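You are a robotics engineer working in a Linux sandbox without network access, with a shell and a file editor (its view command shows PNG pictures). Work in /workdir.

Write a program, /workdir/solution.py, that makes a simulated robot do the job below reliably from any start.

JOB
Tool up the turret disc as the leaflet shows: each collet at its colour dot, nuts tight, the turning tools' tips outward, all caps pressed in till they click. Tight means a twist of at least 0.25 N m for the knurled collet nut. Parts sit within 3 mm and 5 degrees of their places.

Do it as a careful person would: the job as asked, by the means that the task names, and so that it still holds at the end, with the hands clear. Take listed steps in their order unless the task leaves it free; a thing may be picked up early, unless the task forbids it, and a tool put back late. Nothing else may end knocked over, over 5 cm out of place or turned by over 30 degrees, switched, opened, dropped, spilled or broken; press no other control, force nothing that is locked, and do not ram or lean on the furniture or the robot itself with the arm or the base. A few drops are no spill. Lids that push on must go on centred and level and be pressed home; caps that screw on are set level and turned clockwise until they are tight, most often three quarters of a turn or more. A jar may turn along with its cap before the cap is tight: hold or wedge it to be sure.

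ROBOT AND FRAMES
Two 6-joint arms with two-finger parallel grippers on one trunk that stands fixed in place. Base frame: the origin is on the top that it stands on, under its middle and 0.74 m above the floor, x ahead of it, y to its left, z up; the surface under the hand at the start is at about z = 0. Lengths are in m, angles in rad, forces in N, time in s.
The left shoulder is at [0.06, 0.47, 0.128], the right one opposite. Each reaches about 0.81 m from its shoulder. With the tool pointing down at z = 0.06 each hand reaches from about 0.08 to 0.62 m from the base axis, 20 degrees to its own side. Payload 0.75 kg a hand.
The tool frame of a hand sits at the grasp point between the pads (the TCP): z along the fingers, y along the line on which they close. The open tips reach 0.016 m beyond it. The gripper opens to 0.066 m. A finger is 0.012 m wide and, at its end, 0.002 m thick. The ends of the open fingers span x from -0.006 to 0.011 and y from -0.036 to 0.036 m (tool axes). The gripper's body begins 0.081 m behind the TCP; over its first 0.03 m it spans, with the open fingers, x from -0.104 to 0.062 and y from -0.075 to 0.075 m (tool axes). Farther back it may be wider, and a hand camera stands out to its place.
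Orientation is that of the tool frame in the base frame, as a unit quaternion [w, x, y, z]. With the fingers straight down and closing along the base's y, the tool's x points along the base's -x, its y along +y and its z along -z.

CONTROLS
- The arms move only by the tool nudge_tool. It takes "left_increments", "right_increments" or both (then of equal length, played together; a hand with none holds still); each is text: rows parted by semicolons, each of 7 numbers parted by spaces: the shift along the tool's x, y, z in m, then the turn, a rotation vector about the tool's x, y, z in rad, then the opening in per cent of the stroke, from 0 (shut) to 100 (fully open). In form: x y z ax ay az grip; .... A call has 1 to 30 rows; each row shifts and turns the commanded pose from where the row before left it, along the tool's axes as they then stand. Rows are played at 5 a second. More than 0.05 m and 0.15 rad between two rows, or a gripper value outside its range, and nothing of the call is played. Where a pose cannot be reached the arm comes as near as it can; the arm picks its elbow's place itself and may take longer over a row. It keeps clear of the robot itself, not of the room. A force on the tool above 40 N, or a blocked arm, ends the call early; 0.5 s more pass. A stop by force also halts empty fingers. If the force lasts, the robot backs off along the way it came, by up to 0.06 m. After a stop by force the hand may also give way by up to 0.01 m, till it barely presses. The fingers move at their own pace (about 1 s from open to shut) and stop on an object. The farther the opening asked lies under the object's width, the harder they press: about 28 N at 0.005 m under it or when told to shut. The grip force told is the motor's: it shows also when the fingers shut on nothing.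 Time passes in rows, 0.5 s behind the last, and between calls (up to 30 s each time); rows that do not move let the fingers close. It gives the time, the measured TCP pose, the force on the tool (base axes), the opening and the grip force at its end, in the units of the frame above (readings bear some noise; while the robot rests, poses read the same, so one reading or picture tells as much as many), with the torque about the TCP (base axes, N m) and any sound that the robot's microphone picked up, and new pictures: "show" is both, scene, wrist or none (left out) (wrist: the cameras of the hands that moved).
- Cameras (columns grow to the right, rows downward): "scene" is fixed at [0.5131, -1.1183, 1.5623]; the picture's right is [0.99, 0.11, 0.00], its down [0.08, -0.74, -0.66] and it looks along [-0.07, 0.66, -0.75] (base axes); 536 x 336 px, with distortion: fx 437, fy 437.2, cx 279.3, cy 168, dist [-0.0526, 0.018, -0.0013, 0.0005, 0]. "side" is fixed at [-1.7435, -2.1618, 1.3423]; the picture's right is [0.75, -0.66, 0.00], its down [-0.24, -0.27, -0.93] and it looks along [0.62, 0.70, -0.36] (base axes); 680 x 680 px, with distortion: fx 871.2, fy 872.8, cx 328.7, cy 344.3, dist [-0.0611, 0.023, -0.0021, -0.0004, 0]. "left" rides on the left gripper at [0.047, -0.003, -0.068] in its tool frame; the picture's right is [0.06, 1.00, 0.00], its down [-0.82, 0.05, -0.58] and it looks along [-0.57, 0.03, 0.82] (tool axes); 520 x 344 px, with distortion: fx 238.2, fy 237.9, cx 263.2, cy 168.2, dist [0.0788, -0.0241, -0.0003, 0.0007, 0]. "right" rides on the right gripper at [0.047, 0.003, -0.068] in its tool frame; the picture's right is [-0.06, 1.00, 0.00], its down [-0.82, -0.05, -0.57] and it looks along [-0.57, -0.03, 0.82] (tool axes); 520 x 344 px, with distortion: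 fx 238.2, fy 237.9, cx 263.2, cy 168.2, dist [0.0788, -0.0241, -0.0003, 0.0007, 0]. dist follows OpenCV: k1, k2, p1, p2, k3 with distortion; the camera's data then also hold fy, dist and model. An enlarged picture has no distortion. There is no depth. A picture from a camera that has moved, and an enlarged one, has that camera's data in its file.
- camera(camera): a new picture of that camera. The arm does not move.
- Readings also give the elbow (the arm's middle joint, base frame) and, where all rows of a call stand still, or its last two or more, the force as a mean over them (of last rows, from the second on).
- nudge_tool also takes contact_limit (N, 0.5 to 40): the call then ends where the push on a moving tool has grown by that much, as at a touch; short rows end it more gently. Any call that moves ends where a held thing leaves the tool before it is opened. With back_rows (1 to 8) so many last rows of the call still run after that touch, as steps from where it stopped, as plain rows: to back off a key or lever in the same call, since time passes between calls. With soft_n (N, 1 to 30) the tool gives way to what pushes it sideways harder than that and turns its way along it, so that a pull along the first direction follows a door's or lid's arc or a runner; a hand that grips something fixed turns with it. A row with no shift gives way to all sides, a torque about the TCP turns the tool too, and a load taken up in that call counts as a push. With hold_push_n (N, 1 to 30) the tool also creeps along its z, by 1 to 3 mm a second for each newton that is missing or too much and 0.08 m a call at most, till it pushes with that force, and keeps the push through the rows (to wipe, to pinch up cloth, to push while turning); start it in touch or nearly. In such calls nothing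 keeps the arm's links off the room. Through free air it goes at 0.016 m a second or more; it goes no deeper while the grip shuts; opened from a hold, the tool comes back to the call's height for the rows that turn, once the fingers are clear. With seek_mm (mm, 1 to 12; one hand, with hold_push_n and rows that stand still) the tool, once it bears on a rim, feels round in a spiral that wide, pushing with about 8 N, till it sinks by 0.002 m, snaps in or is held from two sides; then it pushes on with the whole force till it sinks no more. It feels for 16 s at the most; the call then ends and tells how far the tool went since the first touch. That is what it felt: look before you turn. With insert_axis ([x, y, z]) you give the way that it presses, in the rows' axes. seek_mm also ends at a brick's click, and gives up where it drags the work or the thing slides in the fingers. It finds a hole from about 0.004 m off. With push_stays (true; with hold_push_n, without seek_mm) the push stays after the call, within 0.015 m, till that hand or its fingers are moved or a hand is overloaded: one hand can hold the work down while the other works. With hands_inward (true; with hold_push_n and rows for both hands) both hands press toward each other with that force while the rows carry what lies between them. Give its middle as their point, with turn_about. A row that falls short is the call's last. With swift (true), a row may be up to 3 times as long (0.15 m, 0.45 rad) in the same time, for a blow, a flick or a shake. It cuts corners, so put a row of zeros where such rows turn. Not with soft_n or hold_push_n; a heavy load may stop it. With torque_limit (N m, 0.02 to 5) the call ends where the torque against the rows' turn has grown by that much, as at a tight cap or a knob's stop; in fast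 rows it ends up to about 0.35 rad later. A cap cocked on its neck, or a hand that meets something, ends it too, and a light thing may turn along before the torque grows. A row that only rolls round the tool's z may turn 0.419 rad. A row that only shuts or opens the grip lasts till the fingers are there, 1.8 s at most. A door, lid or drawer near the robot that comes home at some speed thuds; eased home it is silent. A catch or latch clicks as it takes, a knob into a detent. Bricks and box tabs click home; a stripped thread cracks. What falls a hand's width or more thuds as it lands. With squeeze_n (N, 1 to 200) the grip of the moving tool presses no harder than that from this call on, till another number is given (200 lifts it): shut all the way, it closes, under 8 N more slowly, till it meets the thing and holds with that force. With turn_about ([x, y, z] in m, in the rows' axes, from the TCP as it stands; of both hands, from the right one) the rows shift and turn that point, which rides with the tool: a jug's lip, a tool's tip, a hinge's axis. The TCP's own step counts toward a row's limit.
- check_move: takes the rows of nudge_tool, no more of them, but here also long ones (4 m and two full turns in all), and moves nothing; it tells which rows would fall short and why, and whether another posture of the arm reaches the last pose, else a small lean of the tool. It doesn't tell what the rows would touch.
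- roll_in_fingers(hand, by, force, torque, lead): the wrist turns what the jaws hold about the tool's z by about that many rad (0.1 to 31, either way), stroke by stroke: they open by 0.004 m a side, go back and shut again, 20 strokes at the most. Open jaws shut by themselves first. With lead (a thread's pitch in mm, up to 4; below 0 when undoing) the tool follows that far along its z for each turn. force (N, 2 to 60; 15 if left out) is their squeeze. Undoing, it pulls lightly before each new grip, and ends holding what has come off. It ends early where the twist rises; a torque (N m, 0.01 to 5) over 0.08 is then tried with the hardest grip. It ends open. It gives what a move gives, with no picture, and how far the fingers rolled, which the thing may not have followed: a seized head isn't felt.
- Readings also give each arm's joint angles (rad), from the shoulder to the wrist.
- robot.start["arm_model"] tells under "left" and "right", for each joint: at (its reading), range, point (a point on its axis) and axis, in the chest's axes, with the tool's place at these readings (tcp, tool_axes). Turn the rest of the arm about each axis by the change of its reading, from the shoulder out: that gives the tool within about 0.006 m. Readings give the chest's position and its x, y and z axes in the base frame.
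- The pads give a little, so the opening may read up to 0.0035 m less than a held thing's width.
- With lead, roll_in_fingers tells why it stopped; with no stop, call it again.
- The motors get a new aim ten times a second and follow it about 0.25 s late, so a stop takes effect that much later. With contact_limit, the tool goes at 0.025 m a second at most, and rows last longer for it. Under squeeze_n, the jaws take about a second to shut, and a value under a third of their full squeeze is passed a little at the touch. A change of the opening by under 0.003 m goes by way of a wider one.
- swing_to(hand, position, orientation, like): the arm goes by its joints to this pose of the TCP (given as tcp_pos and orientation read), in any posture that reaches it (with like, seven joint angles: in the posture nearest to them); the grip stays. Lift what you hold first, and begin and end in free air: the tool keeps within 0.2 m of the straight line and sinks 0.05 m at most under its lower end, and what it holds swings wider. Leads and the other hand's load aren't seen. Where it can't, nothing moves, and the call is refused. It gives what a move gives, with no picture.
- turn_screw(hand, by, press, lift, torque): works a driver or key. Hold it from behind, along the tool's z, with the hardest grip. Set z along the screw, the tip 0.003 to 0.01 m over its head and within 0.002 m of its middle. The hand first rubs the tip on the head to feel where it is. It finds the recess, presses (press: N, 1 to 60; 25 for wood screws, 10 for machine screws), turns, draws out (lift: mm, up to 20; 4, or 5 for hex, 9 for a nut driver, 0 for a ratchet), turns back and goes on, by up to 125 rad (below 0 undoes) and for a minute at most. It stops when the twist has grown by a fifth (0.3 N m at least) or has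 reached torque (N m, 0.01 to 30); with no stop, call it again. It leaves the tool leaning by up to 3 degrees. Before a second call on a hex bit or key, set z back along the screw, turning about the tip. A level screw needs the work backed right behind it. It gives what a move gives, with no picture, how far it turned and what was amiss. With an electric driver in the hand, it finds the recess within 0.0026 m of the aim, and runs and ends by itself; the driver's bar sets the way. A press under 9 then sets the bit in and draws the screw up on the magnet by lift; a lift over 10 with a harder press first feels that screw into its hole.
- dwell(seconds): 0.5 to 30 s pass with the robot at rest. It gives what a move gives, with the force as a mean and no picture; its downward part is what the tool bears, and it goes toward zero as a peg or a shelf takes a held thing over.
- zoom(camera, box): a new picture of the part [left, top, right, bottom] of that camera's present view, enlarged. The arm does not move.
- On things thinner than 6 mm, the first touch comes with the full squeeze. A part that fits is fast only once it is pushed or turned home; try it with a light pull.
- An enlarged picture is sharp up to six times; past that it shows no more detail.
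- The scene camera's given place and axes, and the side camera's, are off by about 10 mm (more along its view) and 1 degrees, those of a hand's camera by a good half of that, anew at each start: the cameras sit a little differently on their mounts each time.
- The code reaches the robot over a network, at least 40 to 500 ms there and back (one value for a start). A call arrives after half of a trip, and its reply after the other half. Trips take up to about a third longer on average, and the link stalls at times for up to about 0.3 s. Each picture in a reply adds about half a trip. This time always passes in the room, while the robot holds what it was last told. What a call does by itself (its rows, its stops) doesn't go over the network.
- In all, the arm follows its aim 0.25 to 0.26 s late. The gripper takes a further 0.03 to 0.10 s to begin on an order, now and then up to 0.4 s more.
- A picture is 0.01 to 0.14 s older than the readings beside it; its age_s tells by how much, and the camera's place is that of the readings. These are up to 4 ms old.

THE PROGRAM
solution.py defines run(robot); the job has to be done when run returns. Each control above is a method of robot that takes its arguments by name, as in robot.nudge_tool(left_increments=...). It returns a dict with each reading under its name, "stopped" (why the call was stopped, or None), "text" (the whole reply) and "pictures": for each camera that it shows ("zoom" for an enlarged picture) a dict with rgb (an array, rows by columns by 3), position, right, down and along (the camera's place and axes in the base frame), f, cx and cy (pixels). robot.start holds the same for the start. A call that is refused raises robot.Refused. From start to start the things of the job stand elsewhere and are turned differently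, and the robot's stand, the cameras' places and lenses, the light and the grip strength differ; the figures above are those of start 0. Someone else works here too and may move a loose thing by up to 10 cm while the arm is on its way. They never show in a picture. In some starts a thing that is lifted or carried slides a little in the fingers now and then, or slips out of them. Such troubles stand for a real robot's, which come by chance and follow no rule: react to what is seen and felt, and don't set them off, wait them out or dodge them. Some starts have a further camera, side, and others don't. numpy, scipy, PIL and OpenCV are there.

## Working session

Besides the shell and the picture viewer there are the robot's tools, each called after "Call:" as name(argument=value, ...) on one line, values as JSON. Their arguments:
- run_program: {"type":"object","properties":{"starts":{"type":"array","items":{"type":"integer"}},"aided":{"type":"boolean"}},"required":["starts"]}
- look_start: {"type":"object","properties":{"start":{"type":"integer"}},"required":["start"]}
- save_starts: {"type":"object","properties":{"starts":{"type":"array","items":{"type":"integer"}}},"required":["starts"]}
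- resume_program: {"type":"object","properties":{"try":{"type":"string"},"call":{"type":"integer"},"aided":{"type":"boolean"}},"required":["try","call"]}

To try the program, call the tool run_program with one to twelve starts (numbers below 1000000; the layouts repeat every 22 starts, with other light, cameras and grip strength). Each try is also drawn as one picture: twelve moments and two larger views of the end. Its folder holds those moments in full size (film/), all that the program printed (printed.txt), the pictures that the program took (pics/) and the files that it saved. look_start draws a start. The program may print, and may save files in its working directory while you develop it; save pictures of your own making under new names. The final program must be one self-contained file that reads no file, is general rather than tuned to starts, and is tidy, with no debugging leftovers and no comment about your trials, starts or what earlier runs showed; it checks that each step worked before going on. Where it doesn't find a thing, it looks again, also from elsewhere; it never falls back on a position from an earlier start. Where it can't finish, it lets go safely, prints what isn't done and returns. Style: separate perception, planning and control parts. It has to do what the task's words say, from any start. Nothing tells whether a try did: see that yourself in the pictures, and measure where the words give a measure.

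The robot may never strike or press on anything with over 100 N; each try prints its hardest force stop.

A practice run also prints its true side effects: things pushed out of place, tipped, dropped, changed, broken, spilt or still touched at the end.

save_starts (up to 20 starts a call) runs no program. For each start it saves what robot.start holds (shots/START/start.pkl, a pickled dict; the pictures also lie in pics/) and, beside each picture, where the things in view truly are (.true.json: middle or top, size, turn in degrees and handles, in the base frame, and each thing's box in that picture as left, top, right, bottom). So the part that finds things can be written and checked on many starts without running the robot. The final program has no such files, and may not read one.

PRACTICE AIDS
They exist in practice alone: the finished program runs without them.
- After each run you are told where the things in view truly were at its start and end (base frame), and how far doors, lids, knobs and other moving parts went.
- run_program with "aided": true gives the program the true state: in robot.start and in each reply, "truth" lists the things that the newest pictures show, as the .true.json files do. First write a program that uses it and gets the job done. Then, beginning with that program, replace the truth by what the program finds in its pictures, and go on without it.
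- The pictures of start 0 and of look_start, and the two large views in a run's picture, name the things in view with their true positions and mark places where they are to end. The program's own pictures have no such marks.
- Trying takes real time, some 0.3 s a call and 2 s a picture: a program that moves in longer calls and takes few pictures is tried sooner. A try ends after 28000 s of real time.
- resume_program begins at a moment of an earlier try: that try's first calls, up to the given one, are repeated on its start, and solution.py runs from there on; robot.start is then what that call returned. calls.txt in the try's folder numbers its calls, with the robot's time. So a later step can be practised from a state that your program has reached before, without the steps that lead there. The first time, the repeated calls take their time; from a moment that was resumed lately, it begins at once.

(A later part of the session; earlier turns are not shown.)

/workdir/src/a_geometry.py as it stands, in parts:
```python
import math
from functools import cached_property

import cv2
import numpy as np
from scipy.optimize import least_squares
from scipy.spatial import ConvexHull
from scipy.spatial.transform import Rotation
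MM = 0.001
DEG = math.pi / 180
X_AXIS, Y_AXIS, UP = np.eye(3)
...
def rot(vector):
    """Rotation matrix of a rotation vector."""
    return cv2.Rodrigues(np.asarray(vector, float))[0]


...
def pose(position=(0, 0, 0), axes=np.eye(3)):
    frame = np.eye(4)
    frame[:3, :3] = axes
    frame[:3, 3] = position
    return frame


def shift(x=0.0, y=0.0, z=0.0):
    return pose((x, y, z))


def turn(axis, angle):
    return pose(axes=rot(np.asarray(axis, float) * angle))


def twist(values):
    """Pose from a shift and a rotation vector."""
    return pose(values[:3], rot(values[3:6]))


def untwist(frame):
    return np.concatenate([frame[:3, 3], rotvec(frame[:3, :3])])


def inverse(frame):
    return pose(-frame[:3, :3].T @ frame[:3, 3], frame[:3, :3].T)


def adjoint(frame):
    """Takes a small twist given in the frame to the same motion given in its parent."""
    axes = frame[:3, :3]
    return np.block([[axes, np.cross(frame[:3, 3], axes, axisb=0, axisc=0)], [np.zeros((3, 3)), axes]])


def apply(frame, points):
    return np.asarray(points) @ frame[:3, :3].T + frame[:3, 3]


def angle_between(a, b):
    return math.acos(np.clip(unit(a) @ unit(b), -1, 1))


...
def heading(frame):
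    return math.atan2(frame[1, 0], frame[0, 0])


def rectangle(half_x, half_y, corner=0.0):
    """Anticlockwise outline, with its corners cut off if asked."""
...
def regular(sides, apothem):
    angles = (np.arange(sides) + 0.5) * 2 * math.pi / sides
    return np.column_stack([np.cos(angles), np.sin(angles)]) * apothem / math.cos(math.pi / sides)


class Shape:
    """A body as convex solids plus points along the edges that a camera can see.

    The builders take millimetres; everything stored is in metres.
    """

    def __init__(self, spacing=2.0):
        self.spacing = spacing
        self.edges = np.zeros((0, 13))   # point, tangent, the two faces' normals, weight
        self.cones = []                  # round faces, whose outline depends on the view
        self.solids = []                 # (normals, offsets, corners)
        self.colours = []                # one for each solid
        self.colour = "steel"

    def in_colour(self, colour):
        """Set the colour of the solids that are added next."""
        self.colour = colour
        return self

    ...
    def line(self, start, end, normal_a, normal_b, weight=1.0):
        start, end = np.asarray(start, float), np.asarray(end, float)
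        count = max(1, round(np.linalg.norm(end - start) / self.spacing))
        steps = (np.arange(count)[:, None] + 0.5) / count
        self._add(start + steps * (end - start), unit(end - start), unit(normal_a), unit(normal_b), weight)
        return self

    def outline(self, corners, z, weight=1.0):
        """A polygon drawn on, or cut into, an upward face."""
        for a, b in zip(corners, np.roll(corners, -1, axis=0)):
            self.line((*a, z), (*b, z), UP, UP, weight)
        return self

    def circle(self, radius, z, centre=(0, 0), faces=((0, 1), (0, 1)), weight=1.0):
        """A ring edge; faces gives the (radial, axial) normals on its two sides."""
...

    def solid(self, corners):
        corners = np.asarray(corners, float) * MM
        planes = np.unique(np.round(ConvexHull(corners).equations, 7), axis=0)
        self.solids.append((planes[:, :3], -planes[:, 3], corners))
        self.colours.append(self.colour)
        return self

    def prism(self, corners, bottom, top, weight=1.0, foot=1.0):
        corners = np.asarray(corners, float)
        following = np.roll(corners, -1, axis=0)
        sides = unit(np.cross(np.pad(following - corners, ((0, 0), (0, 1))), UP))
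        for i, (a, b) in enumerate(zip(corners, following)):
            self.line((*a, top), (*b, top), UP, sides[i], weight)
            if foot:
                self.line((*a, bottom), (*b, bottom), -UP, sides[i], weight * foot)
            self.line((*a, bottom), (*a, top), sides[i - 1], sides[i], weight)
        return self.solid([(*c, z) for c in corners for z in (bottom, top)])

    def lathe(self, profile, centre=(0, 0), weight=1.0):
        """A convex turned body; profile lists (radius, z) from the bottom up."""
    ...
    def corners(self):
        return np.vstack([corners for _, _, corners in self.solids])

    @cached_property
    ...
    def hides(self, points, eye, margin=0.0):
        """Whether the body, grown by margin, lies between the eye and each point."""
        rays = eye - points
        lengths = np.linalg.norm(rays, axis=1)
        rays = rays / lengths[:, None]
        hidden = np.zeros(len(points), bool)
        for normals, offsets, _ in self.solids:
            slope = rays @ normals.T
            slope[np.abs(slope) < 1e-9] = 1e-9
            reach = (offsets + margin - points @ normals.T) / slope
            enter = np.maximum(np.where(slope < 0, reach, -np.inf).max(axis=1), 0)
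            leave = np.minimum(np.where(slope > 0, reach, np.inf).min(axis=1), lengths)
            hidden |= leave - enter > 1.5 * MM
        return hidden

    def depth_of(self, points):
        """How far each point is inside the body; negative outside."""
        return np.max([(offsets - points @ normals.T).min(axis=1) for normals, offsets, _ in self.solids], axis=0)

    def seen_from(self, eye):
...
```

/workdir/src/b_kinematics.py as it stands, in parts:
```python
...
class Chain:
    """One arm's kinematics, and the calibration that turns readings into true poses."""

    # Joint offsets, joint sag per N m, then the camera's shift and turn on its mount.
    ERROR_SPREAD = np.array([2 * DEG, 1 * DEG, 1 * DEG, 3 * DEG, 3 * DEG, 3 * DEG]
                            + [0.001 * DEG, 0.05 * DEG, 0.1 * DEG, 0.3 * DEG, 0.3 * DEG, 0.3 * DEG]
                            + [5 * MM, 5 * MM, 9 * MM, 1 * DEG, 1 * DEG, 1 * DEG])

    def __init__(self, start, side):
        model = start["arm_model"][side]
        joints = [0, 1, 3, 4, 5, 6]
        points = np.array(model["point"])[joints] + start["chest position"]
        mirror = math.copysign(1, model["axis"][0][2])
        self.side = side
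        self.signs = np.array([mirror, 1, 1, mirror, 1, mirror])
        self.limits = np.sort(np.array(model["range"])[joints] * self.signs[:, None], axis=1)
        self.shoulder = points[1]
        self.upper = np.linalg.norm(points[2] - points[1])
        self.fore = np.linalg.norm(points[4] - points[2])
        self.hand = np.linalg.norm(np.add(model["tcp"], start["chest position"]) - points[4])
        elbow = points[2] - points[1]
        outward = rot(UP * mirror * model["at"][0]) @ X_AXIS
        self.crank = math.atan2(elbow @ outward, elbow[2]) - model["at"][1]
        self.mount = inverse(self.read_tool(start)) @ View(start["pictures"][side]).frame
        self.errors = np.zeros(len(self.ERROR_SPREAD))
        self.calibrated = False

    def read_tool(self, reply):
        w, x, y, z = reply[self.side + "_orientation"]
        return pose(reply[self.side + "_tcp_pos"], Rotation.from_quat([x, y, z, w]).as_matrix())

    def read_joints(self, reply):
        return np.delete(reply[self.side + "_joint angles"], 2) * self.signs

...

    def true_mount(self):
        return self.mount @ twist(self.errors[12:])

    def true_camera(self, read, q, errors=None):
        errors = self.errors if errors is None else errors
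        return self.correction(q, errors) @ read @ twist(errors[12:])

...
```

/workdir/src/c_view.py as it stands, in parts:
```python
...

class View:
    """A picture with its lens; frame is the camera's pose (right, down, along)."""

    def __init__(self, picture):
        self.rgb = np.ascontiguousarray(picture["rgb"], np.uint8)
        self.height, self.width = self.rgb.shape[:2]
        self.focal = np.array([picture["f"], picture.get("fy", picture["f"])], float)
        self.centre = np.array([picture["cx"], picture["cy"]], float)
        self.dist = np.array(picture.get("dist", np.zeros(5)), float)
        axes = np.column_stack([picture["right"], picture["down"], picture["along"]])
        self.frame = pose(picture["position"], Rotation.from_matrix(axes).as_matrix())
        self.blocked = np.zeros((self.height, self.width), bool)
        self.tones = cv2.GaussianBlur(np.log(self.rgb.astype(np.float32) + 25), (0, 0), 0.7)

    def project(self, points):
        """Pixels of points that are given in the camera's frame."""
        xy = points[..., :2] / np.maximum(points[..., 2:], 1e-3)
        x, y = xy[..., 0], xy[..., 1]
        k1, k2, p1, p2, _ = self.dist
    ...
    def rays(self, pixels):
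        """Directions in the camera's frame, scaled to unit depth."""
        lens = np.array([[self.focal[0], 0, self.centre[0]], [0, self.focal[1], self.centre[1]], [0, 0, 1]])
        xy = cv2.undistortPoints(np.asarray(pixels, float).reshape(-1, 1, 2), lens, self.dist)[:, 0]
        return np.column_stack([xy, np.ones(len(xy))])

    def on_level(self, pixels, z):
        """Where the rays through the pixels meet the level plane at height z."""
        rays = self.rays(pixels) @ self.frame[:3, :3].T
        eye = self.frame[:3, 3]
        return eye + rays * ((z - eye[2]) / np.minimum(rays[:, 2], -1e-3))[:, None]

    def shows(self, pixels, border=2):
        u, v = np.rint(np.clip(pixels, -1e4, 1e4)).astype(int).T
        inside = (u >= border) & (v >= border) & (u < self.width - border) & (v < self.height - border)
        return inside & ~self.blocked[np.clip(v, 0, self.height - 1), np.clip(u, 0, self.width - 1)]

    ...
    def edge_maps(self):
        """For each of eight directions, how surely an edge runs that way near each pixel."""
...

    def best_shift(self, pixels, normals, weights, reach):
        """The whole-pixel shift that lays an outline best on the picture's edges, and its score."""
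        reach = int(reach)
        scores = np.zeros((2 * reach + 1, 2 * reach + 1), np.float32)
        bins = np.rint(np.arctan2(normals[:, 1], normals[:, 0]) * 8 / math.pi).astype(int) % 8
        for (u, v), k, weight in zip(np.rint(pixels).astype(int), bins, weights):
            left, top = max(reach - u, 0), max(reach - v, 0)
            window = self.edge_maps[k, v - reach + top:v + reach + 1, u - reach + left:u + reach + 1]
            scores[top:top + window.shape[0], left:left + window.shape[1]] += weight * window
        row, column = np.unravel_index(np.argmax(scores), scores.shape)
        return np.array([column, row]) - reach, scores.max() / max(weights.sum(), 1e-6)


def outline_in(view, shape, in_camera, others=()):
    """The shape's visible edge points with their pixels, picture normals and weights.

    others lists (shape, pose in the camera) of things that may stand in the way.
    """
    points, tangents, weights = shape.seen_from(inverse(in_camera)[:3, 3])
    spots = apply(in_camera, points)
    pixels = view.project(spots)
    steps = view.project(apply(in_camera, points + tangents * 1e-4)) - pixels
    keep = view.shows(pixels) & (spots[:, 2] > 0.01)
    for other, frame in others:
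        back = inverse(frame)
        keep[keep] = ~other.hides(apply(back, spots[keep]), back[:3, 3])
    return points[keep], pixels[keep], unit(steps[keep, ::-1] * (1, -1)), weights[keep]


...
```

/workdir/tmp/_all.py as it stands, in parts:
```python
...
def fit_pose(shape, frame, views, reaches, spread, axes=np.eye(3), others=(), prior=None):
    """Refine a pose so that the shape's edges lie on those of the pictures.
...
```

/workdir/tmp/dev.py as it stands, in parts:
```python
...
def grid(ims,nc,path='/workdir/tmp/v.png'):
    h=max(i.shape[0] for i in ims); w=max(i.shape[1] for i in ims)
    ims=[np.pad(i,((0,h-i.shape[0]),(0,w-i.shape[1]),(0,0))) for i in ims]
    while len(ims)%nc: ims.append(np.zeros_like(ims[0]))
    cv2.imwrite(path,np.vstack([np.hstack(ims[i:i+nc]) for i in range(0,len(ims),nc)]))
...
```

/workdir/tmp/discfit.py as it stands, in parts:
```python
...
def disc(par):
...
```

View /workdir/tmp/v.png

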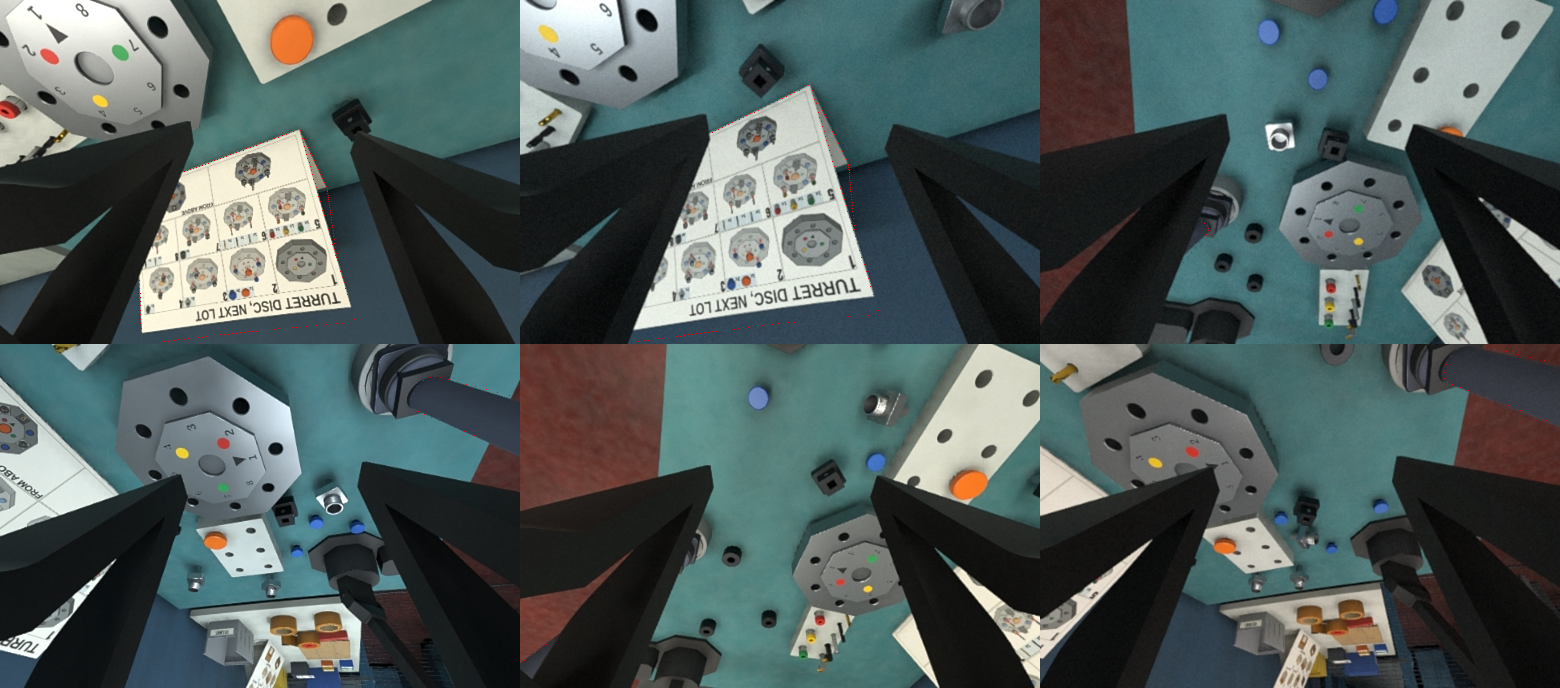

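```bash
cd /workdir && python - <<'E'
s=open('/workdir/src/a_geometry.py').read()
i=s.index('class Shape:')
s=s[:i]+'''class Solid:
    """A convex piece of a body: its faces' planes, and points along its edges."""

    def __init__(self, corners, colour, spacing):
        hull = ConvexHull(corners)
        planes = np.unique(np.round(hull.equations, 6), axis=0)
        self.normals, self.offsets = planes[:, :3], -planes[:, 3]
        self.corners = corners[hull.vertices]
        self.colour = colour
        skin = [self.corners]
        for face, (ends, beside) in enumerate(zip(hull.simplices, hull.neighbors)):
            for k, other in enumerate(beside):
                if other > face and hull.equations[face, :3] @ hull.equations[other, :3] < 0.999:
                    a, b = corners[np.delete(ends, k)]
                    skin.append(np.linspace(a, b, int(np.linalg.norm(b - a) / spacing) + 2)[1:-1])
        self.skin = np.vstack(skin)


'''+s[i:]
s=s.replace('''        self.solids = []                 # (normals, offsets, corners)
        self.colours = []                # one for each solid
''','''        self.solids = []
''')
a=s.index('    def solid(self, corners):'); b=s.index('    def prism(')
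s=s[:a]+'''    def solid(self, corners):
        self.solids.append(Solid(np.asarray(corners, float) * MM, self.colour, 1.5 * self.spacing * MM))
        return self

    def box(self, xs, ys, zs):
        return self.solid(list(itertools.product(xs, ys, zs)))

'''+s[b:]
s=s.replace('''np.vstack([corners for _, _, corners in self.solids])
''','''np.vstack([solid.corners for solid in self.solids])

    @cached_property
    def skin(self):
        return np.vstack([solid.skin for solid in self.solids])
''')
s=s.replace('''        for normals, offsets, _ in self.solids:
            slope = rays @ normals.T
            slope[np.abs(slope) < 1e-9] = 1e-9
            reach = (offsets + margin - points @ normals.T) / slope
            enter = np.maximum(np.where(slope < 0, reach, -np.inf).max(axis=1), 0)
            leave = np.minimum(np.where(slope > 0, reach, np.inf).min(axis=1), lengths)
''','''        for solid in self.solids:
            slope = solid.normals @ rays.T
            slope[np.abs(slope) < 1e-9] = 1e-9
            reach = (solid.offsets[:, None] + margin - solid.normals @ points.T) / slope
            enter = np.where(slope < 0, reach, 0).max(axis=0, initial=0)
            leave = np.where(slope > 0, reach, lengths).min(axis=0)
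            leave = np.minimum(leave, lengths)
''')
s=s.replace('''    def depth_of(self, points):
        """How far each point is inside the body; negative outside."""
        return np.max([(offsets - points @ normals.T).min(axis=1) for normals, offsets, _ in self.solids], axis=0)
''','''    def distance_to(self, points):
        """About how far each point is from the body; negative inside."""
        return np.min([(solid.normals @ points.T - solid.offsets[:, None]).max(axis=0) for solid in self.solids], axis=0)
''')
s=s.replace('import math\nfrom functools import cached_property\n','import itertools\nimport math\nfrom functools import cached_property, lru_cache\n').replace('from scipy.optimize import least_squares\n','')
open('/workdir/src/a_geometry.py','w').write(s)

s=open('/workdir/src/c_view.py').read()
a=s.index('    def best_shift('); b=s.index('def outline_in(')
open('/workdir/tmp/old_best_shift.py','w').write('class _V:\n'+s[a:b]+'View.best_shift=_V.best_shift\n')
s=s[:a]+'''    def silhouette(self, solid, frame):
        """Corner pixels of the area that a solid covers, or None if it is out of sight."""
        spots = apply(inverse(self.frame) @ frame, solid.skin)
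        spots = spots[np.abs(spots[:, :2]).max(axis=1) < 3 * spots[:, 2]]
        return cv2.convexHull(np.rint(self.project(spots)).astype(np.int32)) if len(spots) > 2 else None

    def paint(self, bodies):
        """A picture of the colour numbers that these (shape, pose) would show; 0 where there is none."""
        canvas = np.zeros((self.height, self.width), np.uint8)
        for shape, frame in bodies:
            eye = apply(inverse(frame), self.frame[:3, 3])
            for solid in sorted(shape.solids, key=lambda s: -(s.normals @ eye - s.offsets).max()):
                corners = self.silhouette(solid, frame)
                if corners is not None:
                    cv2.fillConvexPoly(canvas, corners, COLOURS.index(solid.colour))
        return canvas

    def table_colour(self):
        hue, saturation, value = cv2.split(cv2.cvtColor(self.rgb, cv2.COLOR_RGB2HSV))
        return self.rgb[(abs(hue - 90.0) < 12) & (saturation > 60) & (value > 50) & ~self.blocked]

    @cached_property
    def colours(self):
        """For each colour's name, the pixels that may be of that colour."""
        rgb = cv2.GaussianBlur(self.rgb, (0, 0), 0.7) * self.gains
        hsv = cv2.cvtColor(np.clip(rgb, 0, 255).astype(np.uint8), cv2.COLOR_RGB2HSV)
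        hue, saturation, value = cv2.split(hsv)
        table = (hue > 80) & (hue < 99) & (saturation > 62) & (value > 38)
        pale = saturation < 62
        yellow = (hue > 16) & (hue < 36) & (saturation > 110) & (value > 45)
        return {"table": table, "yellow": yellow, "gold": yellow,
                "red": ((hue < 6) | (hue > 172)) & (saturation > 110) & (value > 60),
                "orange": (hue >= 6) & (hue <= 16) & (saturation > 140) & (value > 80),
                "green": (hue > 54) & (hue < 78) & (saturation > 95) & (value > 45),
                "blue": (hue > 101) & (hue < 125) & (saturation > 105) & (value > 55),
                "black": ~table & (value < 92) & ((saturation < 105) | (value < 45)),
                "white": pale & (value > 125), "grey": pale & (value > 55), "steel": pale & (value > 55)}


'''+s[b:]
s=s.replace('''        self.blocked = np.zeros((self.height, self.width), bool)
        self.tones = cv2.GaussianBlur(np.log(self.rgb.astype(np.float32) + 25), (0, 0), 0.7)
''','''        self.blocked = np.zeros((self.height, self.width), bool)
        self.gains = np.ones(3, np.float32)

    @cached_property
    def tones(self):
        return cv2.GaussianBlur(np.log(self.rgb.astype(np.float32) + 25), (0, 0), 0.7)
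''')
s=s.replace('''class View:''','''COLOURS = ["table", "grey", "white", "steel", "black", "red", "orange", "yellow", "gold", "green", "blue"]
TABLE_COLOUR = np.array([70, 112, 113], np.float32)


class View:''')
s=s.replace('''def outline_in(view''','''class HandView(View):
    """A hand camera's picture, placed by the arm's calibration, with the fingers masked out."""

    def __init__(self, picture, chain, reply):
        super().__init__(picture)
        self.chain = chain
        self.read_frame = self.frame
        self.joints = chain.read_joints(reply)
        self.gap = reply[chain.side + "_finger_gap"]
        self.lens = inverse(chain.read_tool(reply) @ chain.mount) @ self.read_frame
        self.relocate()

    def relocate(self):
        self.frame = self.chain.true_camera(self.read_frame, self.joints)
        self.gains = self.chain.camera_gains
        fingers = self.paint([(finger_shape(round(self.gap / MM, 1)), self.frame @ inverse(self.chain.true_mount()))])
        margin = int(self.focal[0] / (110 if self.chain.calibrated else 22))
        self.blocked = cv2.dilate(fingers, np.ones((2 * margin + 1, 2 * margin + 1))) > 0
        self.__dict__.pop("colours", None)


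def outline_in(view''')
s=s.replace("        self.lens = inverse(chain.read_tool(reply) @ chain.mount) @ self.read_frame\n","")
s=s.replace('''    for other, frame in others:
        back = inverse(frame)
        keep[keep] = ~other.hides(apply(back, spots[keep]), back[:3, 3])
''','''    middle = apply(in_camera, shape.middle)
    for other, frame in others:
        centre = apply(frame, other.middle)
        nearest = middle * np.clip(centre @ middle / (middle @ middle), 0, 1)
        if np.linalg.norm(centre - nearest) < other.radius + shape.radius:
            back = inverse(frame)
            keep[keep] = ~other.hides(apply(back, spots[keep]), back[:3, 3])
''')
open('/workdir/src/c_view.py','w').write(s)
s=open('/workdir/src/b_kinematics.py').read()
s=s.replace('''        self.calibrated = False
''','''        self.calibrated = False
        self.camera_gains = np.ones(3, np.float32)
''')
s=s.replace('''[2 * DEG, 1 * DEG, 1 * DEG, 3 * DEG, 3 * DEG, 3 * DEG]''','''[1 * DEG, 0.5 * DEG, 0.5 * DEG, 3 * DEG, 2 * DEG, 3 * DEG]''').replace('[5 * MM, 5 * MM, 9 * MM, 1 * DEG, 1 * DEG, 1 * DEG]','[4 * MM, 4 * MM, 8 * MM, 0.5 * DEG, 0.5 * DEG, 0.5 * DEG]')
s=s.replace('''    def true_mount(self):
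        return self.mount @ twist(self.errors[12:])
''','''    def true_mount(self, errors=None):
        return self.mount @ twist((self.errors if errors is None else errors)[12:])
''')
open('/workdir/src/b_kinematics.py','w').write(s)
E
cat > src/d_catalogue.py <<'E'
# =============================================================================
# The job's things (sizes in millimetres, each part from its foot up)
# =============================================================================

HUB_HEIGHT = 8.5
DISC_LEVEL = 58.7
COLLET_STATIONS = {"red": 2, "yellow": 4, "green": 7}


def station(number, radius=101.7, height=0.0):
    """A station's place on the disc's face, with x pointing outward."""
    return turn(UP, (number - 1) * 45 * DEG) @ shift(radius * MM, 0, height * MM)


def dot(colour):
    return station(COLLET_STATIONS[colour], 46, HUB_HEIGHT)


def disc_shape():
    shape = Shape(4.0).in_colour("grey").prism(regular(8, 133.2), -40, 0, foot=0)
    shape.prism(regular(8, 78), 0, HUB_HEIGHT, foot=0).circle(21, HUB_HEIGHT)
    shape.spacing = 2.5
    for number in range(1, 9):
        shape.circle(10.2, 0, station(number)[:2, 3] / MM)
    for colour in COLLET_STATIONS:
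        shape.circle(8.6, HUB_HEIGHT, dot(colour)[:2, 3] / MM, weight=2)
    return shape


def plate_shape():
    shape = Shape(4.0).in_colour("white").prism(rectangle(78.6, 118.9), -36.5, 0, foot=0.3)
    for centre in itertools.product((-42.1, 42.1), (-82.2, 0, 82.2)):
        shape.circle(10.5, 0, centre)
    return shape


def leaflet_shape():
    shape, face = Shape(8.0).in_colour("white"), (-260, 0, 143)
    corners = np.array([(0, -210, 0), (0, 210, 0), (143, 210, 260), (143, -210, 260)])
    for a, b in zip(corners, np.roll(corners, -1, axis=0)):
        shape.line(a, b, face, face)
    return shape.solid([*corners, (195, -210, 0), (195, 210, 0)])


def mast_shape():
    shape = Shape(6.0).in_colour("grey").lathe([(52, 0), (52, 45)]).in_colour("black").lathe([(45, 45), (34, 115)])
    return shape.solid([(x + back, y, z) for back, z, size in ((0, 100, 22), (-190, 700, 60)) for x, y in regular(8, size)])


def arm_base_shape():
    shape = Shape(5.0).in_colour("black").prism(regular(8, 100), 0, 8).lathe([(66, 8), (63, 80)])
    return shape.lathe([(52, 80), (45, 150)]).box((-185, -60), (-55, 55), (0, 62))


PAD_X = 3.0 * MM
TIP_Z = 16.0 * MM


@lru_cache(maxsize=None)
def finger_shape(gap):
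    """Both fingers in the tool's frame; the edges are those that the camera sees of open ones."""
    shape = Shape(2.0).in_colour("black")
    tip = [(8.1, 0, 16), (8.1, 1.7, 16), (-1.7, 0, 16), (-1.7, 1.7, 16)]
    middle = [(18.9, 3, -29), (18.9, 15.2, -29), (-9.5, 0, -29), (-9.5, 14, -29)]
    root = [(26, 4, -68), (26, 21, -68), (-16, 0, -68), (-16, 21, -68)]
    for side in (1, -1):
        a, b, c = ((np.array(ring) + (0, gap / 2, 0)) * (1, side, 1) for ring in (tip, middle, root))
        shape.line(a[1], b[1], -UP, -UP).line(a[2], b[2], -UP, -UP)
        shape.line(a[0], a[2], -UP, -UP, 4).line(a[0], a[1], -UP, -UP, 4)
        shape.solid([*a, *b]).solid([*b, *c])
    return shape


def cap_shape(colour, stem, neck, head, top, bevel):
    shape = Shape(2.0).in_colour(colour).lathe([(stem, 0), (stem, neck)])
    return shape.lathe([(head, neck), (head, top - bevel), (head - bevel, top)])


def holder_shape(colour):
    shape = Shape(2.5).in_colour(colour).lathe([(9, 0), (9, 32)], weight=0.5)
    return shape.prism(rectangle(23, 23, 2.8), 32, 50)


def collet_shape(colour, mouth):
    shape = Shape(1.5).lathe([(9.8, 0), (12.4, 23.8)], weight=0.5)
    return shape.in_colour(colour).lathe([(12.4, 23.8), (12.4, 34), (11.4, 35)]).circle(mouth, 35)


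def drill_shape(colour, radius, length, point):
    shape = Shape(2.0).in_colour(colour).lathe([(radius, 0), (radius, length - point)])
    return shape.solid([(x, y, length - point) for x, y in regular(8, radius * 0.9)] + [(0, 0, length)])


def turning_tool_shape(colour, insert):
    shape = Shape(1.5).in_colour(colour).prism(rectangle(5.9, 5.9), 0, 54)
    shape.prism(rectangle(9.8, 5.9) + (3.9, 0), 54, 65.5)
    return shape.in_colour("gold").prism(insert, 65.5, 70)


class Kind:
    """A sort of thing.

    symmetry is how often it looks the same in a turn about its axis (0: always).
    rests lists the (tilt, spin) in degrees at which it can lie on a level surface.
    """

    def __init__(self, name, shape, colour, symmetry, rests=((0, 0),), level=None):
        self.name, self.shape, self.colour, self.symmetry = name, shape, colour, symmetry
        self.rests = []
        for tilt, spin in rests:
            tipped = turn(Y_AXIS, tilt * DEG) @ turn(UP, spin * DEG)
            x, y, _ = apply(tipped, shape.middle)
            height = -apply(tipped, shape.corners)[:, 2].min() if level is None else level
            self.rests.append(shift(-x, -y, height) @ tipped)
        self.level = self.rests[0][2, 3]

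    def headings(self, rest, step):
        """The turns about the vertical that give different looks to a resting pose."""
        upright = abs(rest[2, 2]) > 0.99
        if upright and not self.symmetry:
            return [0.0]
        return np.arange(0, 2 * math.pi / (self.symmetry if upright else 1) - 1e-6, step)


def tilts(*angles):
    return [(angle, 0) for angle in angles]


DISC = Kind("disc", disc_shape(), "grey", 1, level=DISC_LEVEL * MM)
PLATE = Kind("plate", plate_shape(), "white", 2)
RACK = Kind("rack", Shape(3.0).in_colour("white").prism(rectangle(60.1, 117.9), -29, 0, foot=0.3), "white", 2)
LEAFLET = Kind("leaflet", leaflet_shape(), "white", 1)
MAST = Kind("mast", mast_shape(), "black", 1)
ARM_BASE = Kind("arm base", arm_base_shape(), "black", 1)

BLUE_CAP = Kind("blue cap", cap_shape("blue", 9, 13.5, 16, 24, 1.5), "blue", 0, tilts(0, 62.6, 90, 180))
ORANGE_CAP = Kind("orange cap", cap_shape("orange", 19.9, 10.4, 26, 22.8, 2), "orange", 0, tilts(0, 60, 90, 180))
COLLET_HOLDER = Kind("collet holder", holder_shape("steel").lathe([(15.3, 50), (15.3, 74)]).circle(12.6, 74),
                     "steel", 4, tilts(0, 66.4, 90, 108, 180))
TURNING_HOLDER = Kind("turning holder", holder_shape("black").prism(rectangle(16, 16), 50, 74).outline(rectangle(7.2, 7.2), 74),
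                      "black", 4, tilts(0, 66.4, 90, 106, 180))
COLLETS = {colour: Kind(colour + " collet", collet_shape(colour, mouth), colour, 0, tilts(0, 86, 180))
           for colour, mouth in (("red", 5.1), ("yellow", 6.1), ("green", 7.1))}
SPOT_DRILL = Kind("spot drill", drill_shape("gold", 4, 66, 4), "gold", 0, tilts(0, 90))
TWIST_DRILL = Kind("twist drill", drill_shape("black", 5, 76, 3), "black", 0, tilts(0, 90))
REAMER = Kind("reamer", drill_shape("steel", 6, 74, 1), "steel", 0, tilts(0, 90))
NUT = Kind("nut", Shape(2.0).in_colour("black").lathe([(20.4, 0), (20.4, 26)]).circle(8.4, 26), "black", 0, tilts(0, 90, 180))
TOOL_RESTS = [(0, 0), (90, 90), (90, -90), (90, 180), (76, 0)]
FACING_TOOL = Kind("facing tool", turning_tool_shape("black", [(23, 0), (11, 6), (-1, 0), (11, -6)]), "black", 1, TOOL_RESTS)
THREADING_TOOL = Kind("threading tool", turning_tool_shape("steel", [(22, 0), (7, 6), (7, -6)]), "steel", 1, TOOL_RESTS)

# Where the rack holds each thing's foot, in the rack's frame.
RACK_SLOTS = {kind: shift(x * MM, y * MM, z * MM) @ turn(UP, math.pi) for kind, (x, y, z) in {
    COLLETS["red"]: (-33, 75, -9), COLLETS["yellow"]: (-33, 0, -9), COLLETS["green"]: (-33, -75, -9),
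    SPOT_DRILL: (32.5, 96, -25), TWIST_DRILL: (32.5, 48, -25), REAMER: (32.5, 0, -25),
    FACING_TOOL: (32.5, -48, -25), THREADING_TOOL: (32.5, -96, -25)}.items()}
E
cat > src/f_calibration.py <<'E'
# =============================================================================
# Perception: calibration of the arms and their cameras
# =============================================================================

class Calibration:
    """Finds both arms' errors together with the places of the level things that they saw."""

    VIEW_NOISE = np.array([0.3 * MM] * 3 + [0.1 * DEG] * 3)

    def __init__(self, chains):
        self.chains = chains
        self.sightings = []

    def add(self, view, thing, fit):
        """Note where a thing was seen from a hand's camera; thing is None for its own fingers."""
        back = inverse(fit.frame) @ view.frame
        carry = adjoint(back)
        cover = np.linalg.inv(fit.information + 1e-3 * np.eye(6)) + carry @ np.diag(self.VIEW_NOISE ** 2) @ carry.T
        self.sightings.append((view, thing, back, np.linalg.cholesky(np.linalg.inv(cover)).T))

    def solve(self):
        things = [thing for thing in dict.fromkeys(sighting[1] for sighting in self.sightings) if thing]
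        size = len(Chain.ERROR_SPREAD)
        arm_slots = {chain: np.arange(size) + size * i for i, chain in enumerate(self.chains)}
        thing_slots = {thing: np.arange(4) + 2 * size + 4 * i for i, thing in enumerate(things)}
        values = np.concatenate([chain.errors for chain in self.chains]
                                + [[*thing.frame[:3, 3], heading(thing.frame)] for thing in things])
        means, spreads = values.copy(), np.ones(len(values))
        for slots in arm_slots.values():
            means[slots], spreads[slots] = 0, Chain.ERROR_SPREAD
        for thing, slots in thing_slots.items():
            means[slots[2]], spreads[slots[2]] = thing.kind.level, 0.5 * MM
        for patience in (1e4, 100, 30):
            normal, pull = np.diag(1 / spreads ** 2), (values - means) / spreads ** 2
            for sighting in self.sightings:
                slots = np.concatenate([arm_slots[sighting[0].chain], thing_slots.get(sighting[1], [])]).astype(int)
                miss = self.misfit(sighting, values[slots])
                slopes = np.array([self.misfit(sighting, values[slots] + step) - miss
                                   for step in np.eye(len(slots)) * 1e-6]) / 1e-6
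                trust = 1 / (1 + miss @ miss / patience)
                normal[np.ix_(slots, slots)] += trust * slopes @ slopes.T
                pull[slots] += trust * slopes @ miss
            values = values - np.linalg.solve(normal, pull)
        for chain, slots in arm_slots.items():
            chain.errors = values[slots]
        for thing, slots in thing_slots.items():
            thing.frame = pose(values[slots[:3]], rot(UP * values[slots[3]]))

    @staticmethod
    def misfit(sighting, values):
        view, thing, back, root = sighting
        if thing is None:
            return root @ untwist(back @ inverse(view.chain.true_mount(values)))
        camera = view.chain.true_camera(view.read_frame, view.joints, values[:-4])
        return root @ untwist(back @ inverse(camera) @ pose(values[-4:-1], rot(UP * values[-1])))
E
cat > src/g_world.py <<'E'
# =============================================================================
# Perception: what is where
# =============================================================================

class Thing:
    def __init__(self, kind, frame):
        self.kind = kind
        self.shape = kind.shape
        self.frame = frame
        self.seat = None      # the thing in whose socket it stands
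        self.fitted = False   # whether it is in its place on the disc

    @property
    def middle(self):
        return apply(self.frame, self.shape.middle)


class World:
    CELL = 5 * MM

    def __init__(self, chains):
        self.things = [Thing(MAST, np.eye(4))] + [Thing(ARM_BASE, shift(*chain.shoulder[:2])) for chain in chains]
        self.grid = np.stack(np.meshgrid(np.arange(-0.2, 0.9, self.CELL), np.arange(-0.8, 0.95, self.CELL), [0.0],
                                         indexing="ij"), axis=-1)[:, :, 0]
        self.on_table = np.ones(self.grid.shape[:2], bool)

    def add(self, kind, frame):
        self.things.append(Thing(kind, frame))
        return self.things[-1]

    def all_of(self, kind):
        return [thing for thing in self.things if thing.kind is kind]

    def bodies(self, *apart_from):
        """(shape, pose) of the things, the large ones first."""
        things = sorted(self.things, key=lambda thing: -thing.shape.radius)
        return [(thing.shape, thing.frame) for thing in things if thing not in apart_from]

    def ground(self, points):
        """The height of the level surface that a thing would rest on at each point."""
        heights = np.zeros(points.shape[:-1])
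        for thing in self.things:
            if thing.kind in (DISC, PLATE, RACK, ARM_BASE):
                local = apply(inverse(thing.frame), points)[..., :2]
                for solid in thing.shape.solids:
                    walls = np.abs(solid.normals[:, 2]) < 0.5
                    inside = (local @ solid.normals[walls, :2].T < solid.offsets[walls]).all(axis=-1)
                    heights = np.where(inside, np.maximum(heights, solid.corners[:, 2].max() + thing.frame[2, 3]), heights)
        return heights

    def mosaic(self, views, maps, points):
        """The mean of the views' maps at the points, nearer views counting more; NaN marks no evidence."""
        total, weights = np.zeros(points.shape[:2]), np.full(points.shape[:2], 1.0)
        for view, values in zip(views, maps):
            spots = apply(inverse(view.frame), points)
            values = np.where(view.blocked, np.nan, values).astype(np.float32)
            seen = cv2.remap(values, view.project(spots).astype(np.float32), None, cv2.INTER_NEAREST, borderValue=np.nan)
            weight = (np.isfinite(seen) & (spots[..., 2] > 0.03)) * (0.6 / np.linalg.norm(spots, axis=-1)) ** 4
            total += weight * np.nan_to_num(seen)
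            weights += weight
        return total / weights

    def find_table(self, views):
        teal = self.mosaic(views, [view.colours["table"] for view in views], self.grid) > 0.4
        teal = cv2.morphologyEx(teal.astype(np.uint8), cv2.MORPH_OPEN, np.ones((7, 7)))
        self.on_table = cv2.fillConvexPoly(teal.copy(), cv2.convexHull(cv2.findNonZero(teal)), 1) > 0
E
cat > src/h_search.py <<'E'
LOOKALIKES = {"steel": ("grey", "white", "steel"), "white": ("grey", "white"), "yellow": ("yellow", "gold"),
              "gold": ("yellow", "gold")}


def find_disc_in(view):
    """The disc's pose from its three colour dots and its edges, or None."""
    level = (DISC_LEVEL + HUB_HEIGHT) * MM
    spots = []
    for colour in COLLET_STATIONS:
        _, _, stats, centres = cv2.connectedComponentsWithStats(view.colours[colour].astype(np.uint8))
        centres = centres[(stats[:, 4] > 12) & (stats[:, 4] < 2500)]
        spots.append(view.on_level(centres, level)[:, :2] @ (1, 1j) if len(centres) else [])
    pattern = np.array([dot(colour)[:2, 3] @ (1, 1j) for colour in COLLET_STATIONS])
    offsets, eye, fits = pattern - pattern.mean(), view.frame[:3, 3], []
    for triple in map(np.array, itertools.product(*spots)):
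        factor = np.vdot(offsets, triple - triple.mean()) / np.vdot(offsets, offsets)
        if abs(abs(factor) - 1) < 0.25 and np.abs(factor * offsets - triple + triple.mean()).max() < 8 * MM:
            centre = triple.mean() - factor * pattern.mean()
            place = eye + ((centre.real, centre.imag, level) - eye) / abs(factor) - UP * HUB_HEIGHT * MM
            fits.append(fit_pose(DISC.shape, pose(place, rot(UP * np.angle(factor))), [view],
                                 np.array([12, 8, 6, 4, 2]) * MM, [0.02] * 3 + [0.05] * 3))
    return max((fit for fit in fits if fit.support > 0.42), key=lambda fit: fit.support, default=None)


class Search:
    """Finds things in a set of placed views, by their colours first and then by their edges."""

    def __init__(self, world, views):
        self.world = world
        self.views = views

    def unexplained(self, view, colour, bodies):
        """Pixels of the colour that no known thing accounts for; NaN where one would look the same."""
        expected = cv2.dilate(view.paint(bodies), np.ones((3, 3)))
        alike = np.isin(expected, [COLOURS.index(name) for name in LOOKALIKES.get(colour, (colour,))])
        return np.where(alike, np.nan, view.colours[colour])

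    def seeds(self, kind, most, near=None, within=None):
        """Places on the table and on the fixtures where something of the kind's colour stands out."""
        world = self.world
        ground = world.ground(world.grid)
        points = world.grid + (ground + min(kind.shape.radius * 0.6, 0.035))[..., None] * UP
        bodies = world.bodies()
        heat = world.mosaic(self.views, [self.unexplained(view, kind.colour, bodies) for view in self.views], points)
        heat *= world.on_table
        if near is not None:
            heat *= np.linalg.norm(points[..., :2] - near[:2], axis=-1) < within
        size = min(kind.shape.radius, 0.12) / world.CELL
        heat = cv2.GaussianBlur(heat, (0, 0), 0.3 * size)
        spots = []
        while len(spots) < most and heat.max() > 0.08:
            row, column = np.unravel_index(heat.argmax(), heat.shape)
            spots.append(world.grid[row, column] + UP * ground[row, column])
            cv2.circle(heat, (int(column), int(row)), int(max(0.8 * size, 4)), 0, -1)
        return spots

    def best_views(self, spot, radius, count, bodies):
        """The views that show a place best."""
        ring = spot + np.vstack([np.pad(regular(8, radius * 0.7), ((0, 0), (0, 1))), (0, 0, 0)])
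        merits = []
        for view in self.views:
            spots = apply(inverse(view.frame), ring)
            clear = view.shows(view.project(spots)) & (spots[:, 2] > 0.03)
            for shape, frame in bodies:
                if clear.any() and shape.radius > 0.1:
                    back = inverse(frame)
                    clear &= ~shape.hides(apply(back, ring), apply(back, view.frame[:3, 3]))
            merits.append(clear.mean() ** 3 * view.focal[0] / np.linalg.norm(spots[-1]))
        return [self.views[i] for i in np.argsort(merits)[::-1][:count] if merits[i] > 0.15 * max(merits)]

    @staticmethod
    def slide(shape, frame, views, reach):
        """The level shift that lays the shape's outline best on the views' edges, and its score."""
        steps = np.linspace(-reach, reach, 17)
        moves = np.stack(np.meshgrid(steps, steps, [0.0]), axis=-1).reshape(-1, 3)
        middle = apply(frame, shape.middle)
        scores, total = np.zeros(len(moves)), 10.0
        for view in views:
            _, pixels, normals, weights = outline_in(view, shape, inverse(view.frame) @ frame)
            every = len(pixels) // 60 + 1
            offsets = view.pixels(middle + moves) - view.pixels(middle)
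            u, v = np.rint(pixels[::every, None] + offsets).astype(int).T
            bins = np.rint(np.arctan2(normals[::every, 1], normals[::every, 0]) * 8 / math.pi).astype(int) % 8
            scores += view.edge_maps[bins, v.clip(0, view.height - 1), u.clip(0, view.width - 1)] @ weights[::every]
            total += weights[::every].sum()
        return scores.max() / total, shift(*moves[scores.argmax()]) @ frame

    def colour_agreement(self, kind, frame, views, stray):
        """How well the shape's silhouette covers its colours, and no more of them is left beside it."""
        shares = []
        for view, strays in zip(views, stray):
            painted = view.paint([(kind.shape, frame)])
            inside = (painted > 0) & ~view.blocked
            if inside.sum() < 10:
                continue
            right = sum((view.colours[COLOURS[number]] & inside & (painted == number)).sum()
                        for number in np.unique(painted[inside]))
            mirrored = (painted == COLOURS.index("steel")) & inside & (view.colours["table"] | view.colours["black"])
            width = int(0.012 * view.focal[0] / np.linalg.norm(view.frame[:3, 3] - frame[:3, 3]))
            beside = cv2.dilate(painted, np.ones((2 * width + 1, 2 * width + 1))).astype(bool) & (painted == 0)
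            missed = (strays[beside & ~view.blocked] == 1).sum()
            shares.append(min(right + 0.5 * mirrored.sum(), inside.sum()) / (inside.sum() + missed))
        return np.mean(shares) if shares else 0.0

    def identify(self, kind, spot, reach=0.018, apart_from=()):
        """The best resting pose for a thing of the kind near a spot on the ground: (score, pose)."""
        bodies = self.world.bodies(*apart_from)
        shape = kind.shape
        views = self.best_views(spot + UP * min(0.6 * shape.radius, 0.04), shape.radius, 4, bodies)
        if not views:
            return 0.0, shift(*spot)
        large = shape.radius > 0.1
        guesses = []
        for rest in kind.rests:
            slid = [self.slide(shape, shift(*spot) @ turn(UP, angle) @ rest, views[:3], reach)
                    for angle in kind.headings(rest, (6 if large else 15) * DEG)]
            guesses += sorted(slid, key=lambda guess: -guess[0])[:3]
        stray = [self.unexplained(view, kind.colour, bodies) for view in views]
        reaches = np.array([20, 12, 8, 5, 3] if large else [5, 3, 2]) * MM
        spread = np.array([20 * MM, 20 * MM, 0.3 * MM, 0.05 * DEG, 0.05 * DEG, 10 * DEG] if large else
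                          [5 * MM, 5 * MM, 1.5 * MM, 2 * DEG, 2 * DEG, 10 * DEG])
        results = []
        for _, frame in sorted(guesses, key=lambda guess: -guess[0])[:5]:
            fit = fit_pose(shape, frame, views, reaches, spread, others=bodies)
            support = fit.support * fit.seen / (fit.seen + 10)
            results.append((math.sqrt(support * self.colour_agreement(kind, fit.frame, views, stray)), fit.frame))
        return max(results, key=lambda result: result[0])
E
cat > tmp/sv.py <<'E'
exec(open('/workdir/tmp/dev.py').read())
def load(st):
    D=pickle.load(open(glob.glob('/workdir/runs/01?_start%d/survey.pkl'%st)[0],'rb'))
    C={s:Chain(D['start'],s) for s in('left','right')}
    V=[HandView(d['cam'],C[d['side']],d['r']) for d in D['data']]
    return C,V,D
def calibrate(C,V,D):
    W=World(C.values()); cal=Calibration(list(C.values()))
    for s,c in C.items():
        VV=[v for v in V if v.chain is c]
        c.camera_gains=TABLE_COLOUR/np.median(np.vstack([v.table_colour() for v in VV]),axis=0).astype(np.float32)
        d=[d for d in D['data'] if d['side']==s][0]
        v=HandView(dict(d['cam'],rgb=np.median([x.rgb for x in VV],0)),c,d['r']); v.blocked[:]=False
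        f=fit_pose(finger_shape(round(v.gap/MM,1)),v.frame@inverse(c.true_mount()),[v],np.array([8,6,4,3,2,1,.6,.6])*MM,[6*MM]*3+[.5*DEG]*3)
        if f.support<0.6: print('fingers',f.support)
        cal.add(v,None,f); c.calibrated=True
    cal.solve(); disc=None; used=set()
    for v in V: v.relocate()
    for i,v in enumerate(V):
        f=find_disc_in(v)
        if f: disc=disc or W.add(DISC,f.frame); cal.add(v,disc,f); used.add(i)
    cal.solve()
    for v in V: v.relocate()
    for i,v in enumerate(V):
        if i in used: continue
        f=fit_pose(DISC.shape,disc.frame,[v],[0.012,0.008,0.006,0.004,0.002],[0.01]*3+[0.03]*3)
        if f.support>0.42 and f.seen>100: cal.add(v,disc,f); used.add(i)
    cal.solve()
    for v in V: v.relocate()
    return W,cal
def truth(st):
    T={}
    for f in glob.glob('/workdir/shots/%d/pics/*.true.json'%(st%22)):
        d=json.load(open(f))
        for t in (d if isinstance(d,list) else d['things']): T[(t['name'],tuple(t['centre']))]=t
    return list(T.values())
E
cat > tmp/t8.py <<'E'
exec(open('/workdir/tmp/sv.py').read())
for st in map(int,sys.argv[1:]):
    t=time.time(); C,V,D=load(st); W,cal=calibrate(C,V,D); W.find_table(V); S=Search(W,V)
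    miss=[np.linalg.norm(cal.misfit(s,np.r_[s[0].chain.errors,s[1].frame[:3,3],heading(s[1].frame)] if s[1] else s[0].chain.errors)) for s in cal.sightings]
    print(st,'cal %.1fs'%(time.time()-t),np.round(miss,1))
    for kind,n in((LEAFLET,1),(PLATE,1),(RACK,1),(ORANGE_CAP,1),(BLUE_CAP,3),(NUT,3),(TURNING_HOLDER,2),(COLLET_HOLDER,3)):
        t=time.time(); sp=S.seeds(kind,n+5); t1=time.time()-t
        R=sorted([S.identify(kind,p,0.08 if kind is LEAFLET else 0.04 if kind.shape.radius>0.1 else 0.018) for p in sp],key=lambda r:-r[0])
        print('  ',kind.name,'%.1f %.1fs'%(t1,time.time()-t),' '.join('%.2f(%d,%d t%d)'%(s,*(apply(f,kind.shape.middle)[:2]*1000),angle_between(f[:3,2],UP)/DEG) for s,f in R))
        for s,f in R[:n]: W.add(kind,f)
    print([(t['name'][:9],t['centre'][:2],t['tilt']) for t in truth(st) if 'holder' in t['name'] or 'nut' in t['name']])
E
python tmp/t8.py 110 123
```

```text
110 cal 1.0s [2.6 0.9 1.3 0.7 0.9 0.8 2.  1.6 1.2 1.3 1.2 1.4 1.6 1.4]
   leaflet 0.2 2.1s 0.66(714,92 t0) 0.65(713,93 t0) 0.65(713,93 t0) 0.27(405,389 t0) 0.25(464,-178 t0) 0.23(447,359 t0)
   plate 0.2 1.6s 0.72(407,396 t0) 0.48(407,478 t0) 0.48(407,368 t0) 0.34(442,-192 t0) 0.32(442,-217 t0) 0.32(448,444 t0)
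   rack 0.2 1.7s 0.68(426,-194 t0) 0.46(425,-81 t0) 0.45(426,-221 t0) 0.38(483,-135 t0) 0.26(469,-187 t0) 0.09(306,-165 t0)
   orange cap 0.2 1.8s 0.66(449,315 t1) 0.66(449,315 t0) 0.66(449,315 t0) 0.65(449,315 t1) 0.65(449,316 t0) 0.64(449,315 t1)
   blue cap 0.2 2.1s 0.67(231,409 t0) 0.67(231,409 t0) 0.67(231,410 t1) 0.66(131,238 t0) 0.66(131,238 t0) 0.65(131,238 t0) 0.65(268,311 t63) 0.65(268,311 t64)
   nut 0.2 1.6s 0.69(300,-125 t179) 0.69(300,-125 t179) 0.65(214,30 t1) 0.63(255,-216 t1) 0.44(551,224 t90) 0.44(551,224 t90) 0.44(637,483 t89) 0.42(651,490 t88)
   turning holder 0.2 2.4s 0.66(537,229 t0) 0.64(630,483 t0) 0.45(41,450 t89) 0.45(69,493 t66) 0.42(655,475 t93) 0.40(556,233 t108) 0.29(254,-214 t179)
   collet holder 0.2 2.6s 0.69(355,589 t0) 0.69(231,212 t0) 0.62(220,287 t90) 0.62(220,287 t90) 0.56(20,8 t92) 0.51(11,-21 t109) 0.48(-2,23 t0) 0.40(-23,25 t66)
[('collet ho', [0.351, 0.59], 0), ('collet ho', [0.215, 0.288], 90), ('collet ho', [0.226, 0.214], 0), ('turning h', [0.626, 0.483], 0), ('turning h', [0.532, 0.228], 0), ('knurled c', [0.208, 0.031], 0), ('knurled c', [0.293, -0.125], 0), ('knurled c', [0.248, -0.215], 0)]
fingers 0.1846547447026471
123 cal 0.9s [6.5 1.3 2.9 2.2 2.9 1.8 0.6 1.6 3.7 2.6 2.4 1.3 1.8 1.3]
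   leaflet 0.2 2.4s 0.59(654,0 t0) 0.54(653,0 t0) 0.41(655,-27 t0) 0.35(666,-78 t0) 0.20(477,-181 t0) 0.19(286,340 t0)
   plate 0.2 1.6s 0.61(360,341 t0) 0.43(362,261 t0) 0.35(453,-191 t0) 0.27(439,-110 t0) 0.24(465,-260 t0) 0.22(378,431 t0)
   rack 0.2 1.5s 0.65(437,-193 t0) 0.49(424,-118 t0) 0.42(446,-246 t0) 0.30(463,-128 t0) 0.20(377,-262 t0) 0.09(228,364 t0)
   orange cap 0.2 1.7s 0.56(403,261 t0) 0.56(402,260 t1) 0.56(402,260 t1) 0.56(402,261 t2) 0.56(402,260 t1) 0.54(402,260 t1)
   blue cap 0.2 2.2s 0.63(153,137 t0) 0.63(141,235 t0) 0.61(154,137 t0) 0.61(154,136 t0) 0.61(141,236 t0) 0.61(202,342 t0) 0.61(202,342 t0) 0.58(202,345 t0)
   nut 0.2 1.4s 0.70(207,-92 t0) 0.61(177,-230 t178) 0.45(459,171 t91) 0.43(448,181 t88) 0.42(461,178 t91) 0.41(460,175 t90) 0.38(354,510 t91) 0.35(28,-23 t0)
   turning holder 0.2 2.6s 0.58(445,182 t1) 0.49(341,509 t1) 0.38(9,-27 t0) 0.32(500,48 t178) 0.25(745,191 t66) 0.23(428,54 t110) 0.20(572,-622 t69)
   collet holder 0.2 2.7s 0.63(495,42 t1) 0.62(189,407 t1) 0.58(287,207 t0) 0.48(14,22 t90) 0.44(10,-20 t0) 0.42(4,-19 t108) 0.39(15,13 t91) 0.36(402,107 t89)
[('collet ho', [0.195, 0.409], 0), ('collet ho', [0.29, 0.207], 8), ('collet ho', [0.497, 0.037], 0), ('turning h', [0.449, 0.177], 0), ('turning h', [0.349, 0.51], 0), ('knurled c', [0.207, -0.094], 0), ('knurled c', [0.175, -0.232], 0), ('knurled c', [0.039, -0.302], 0)]
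```

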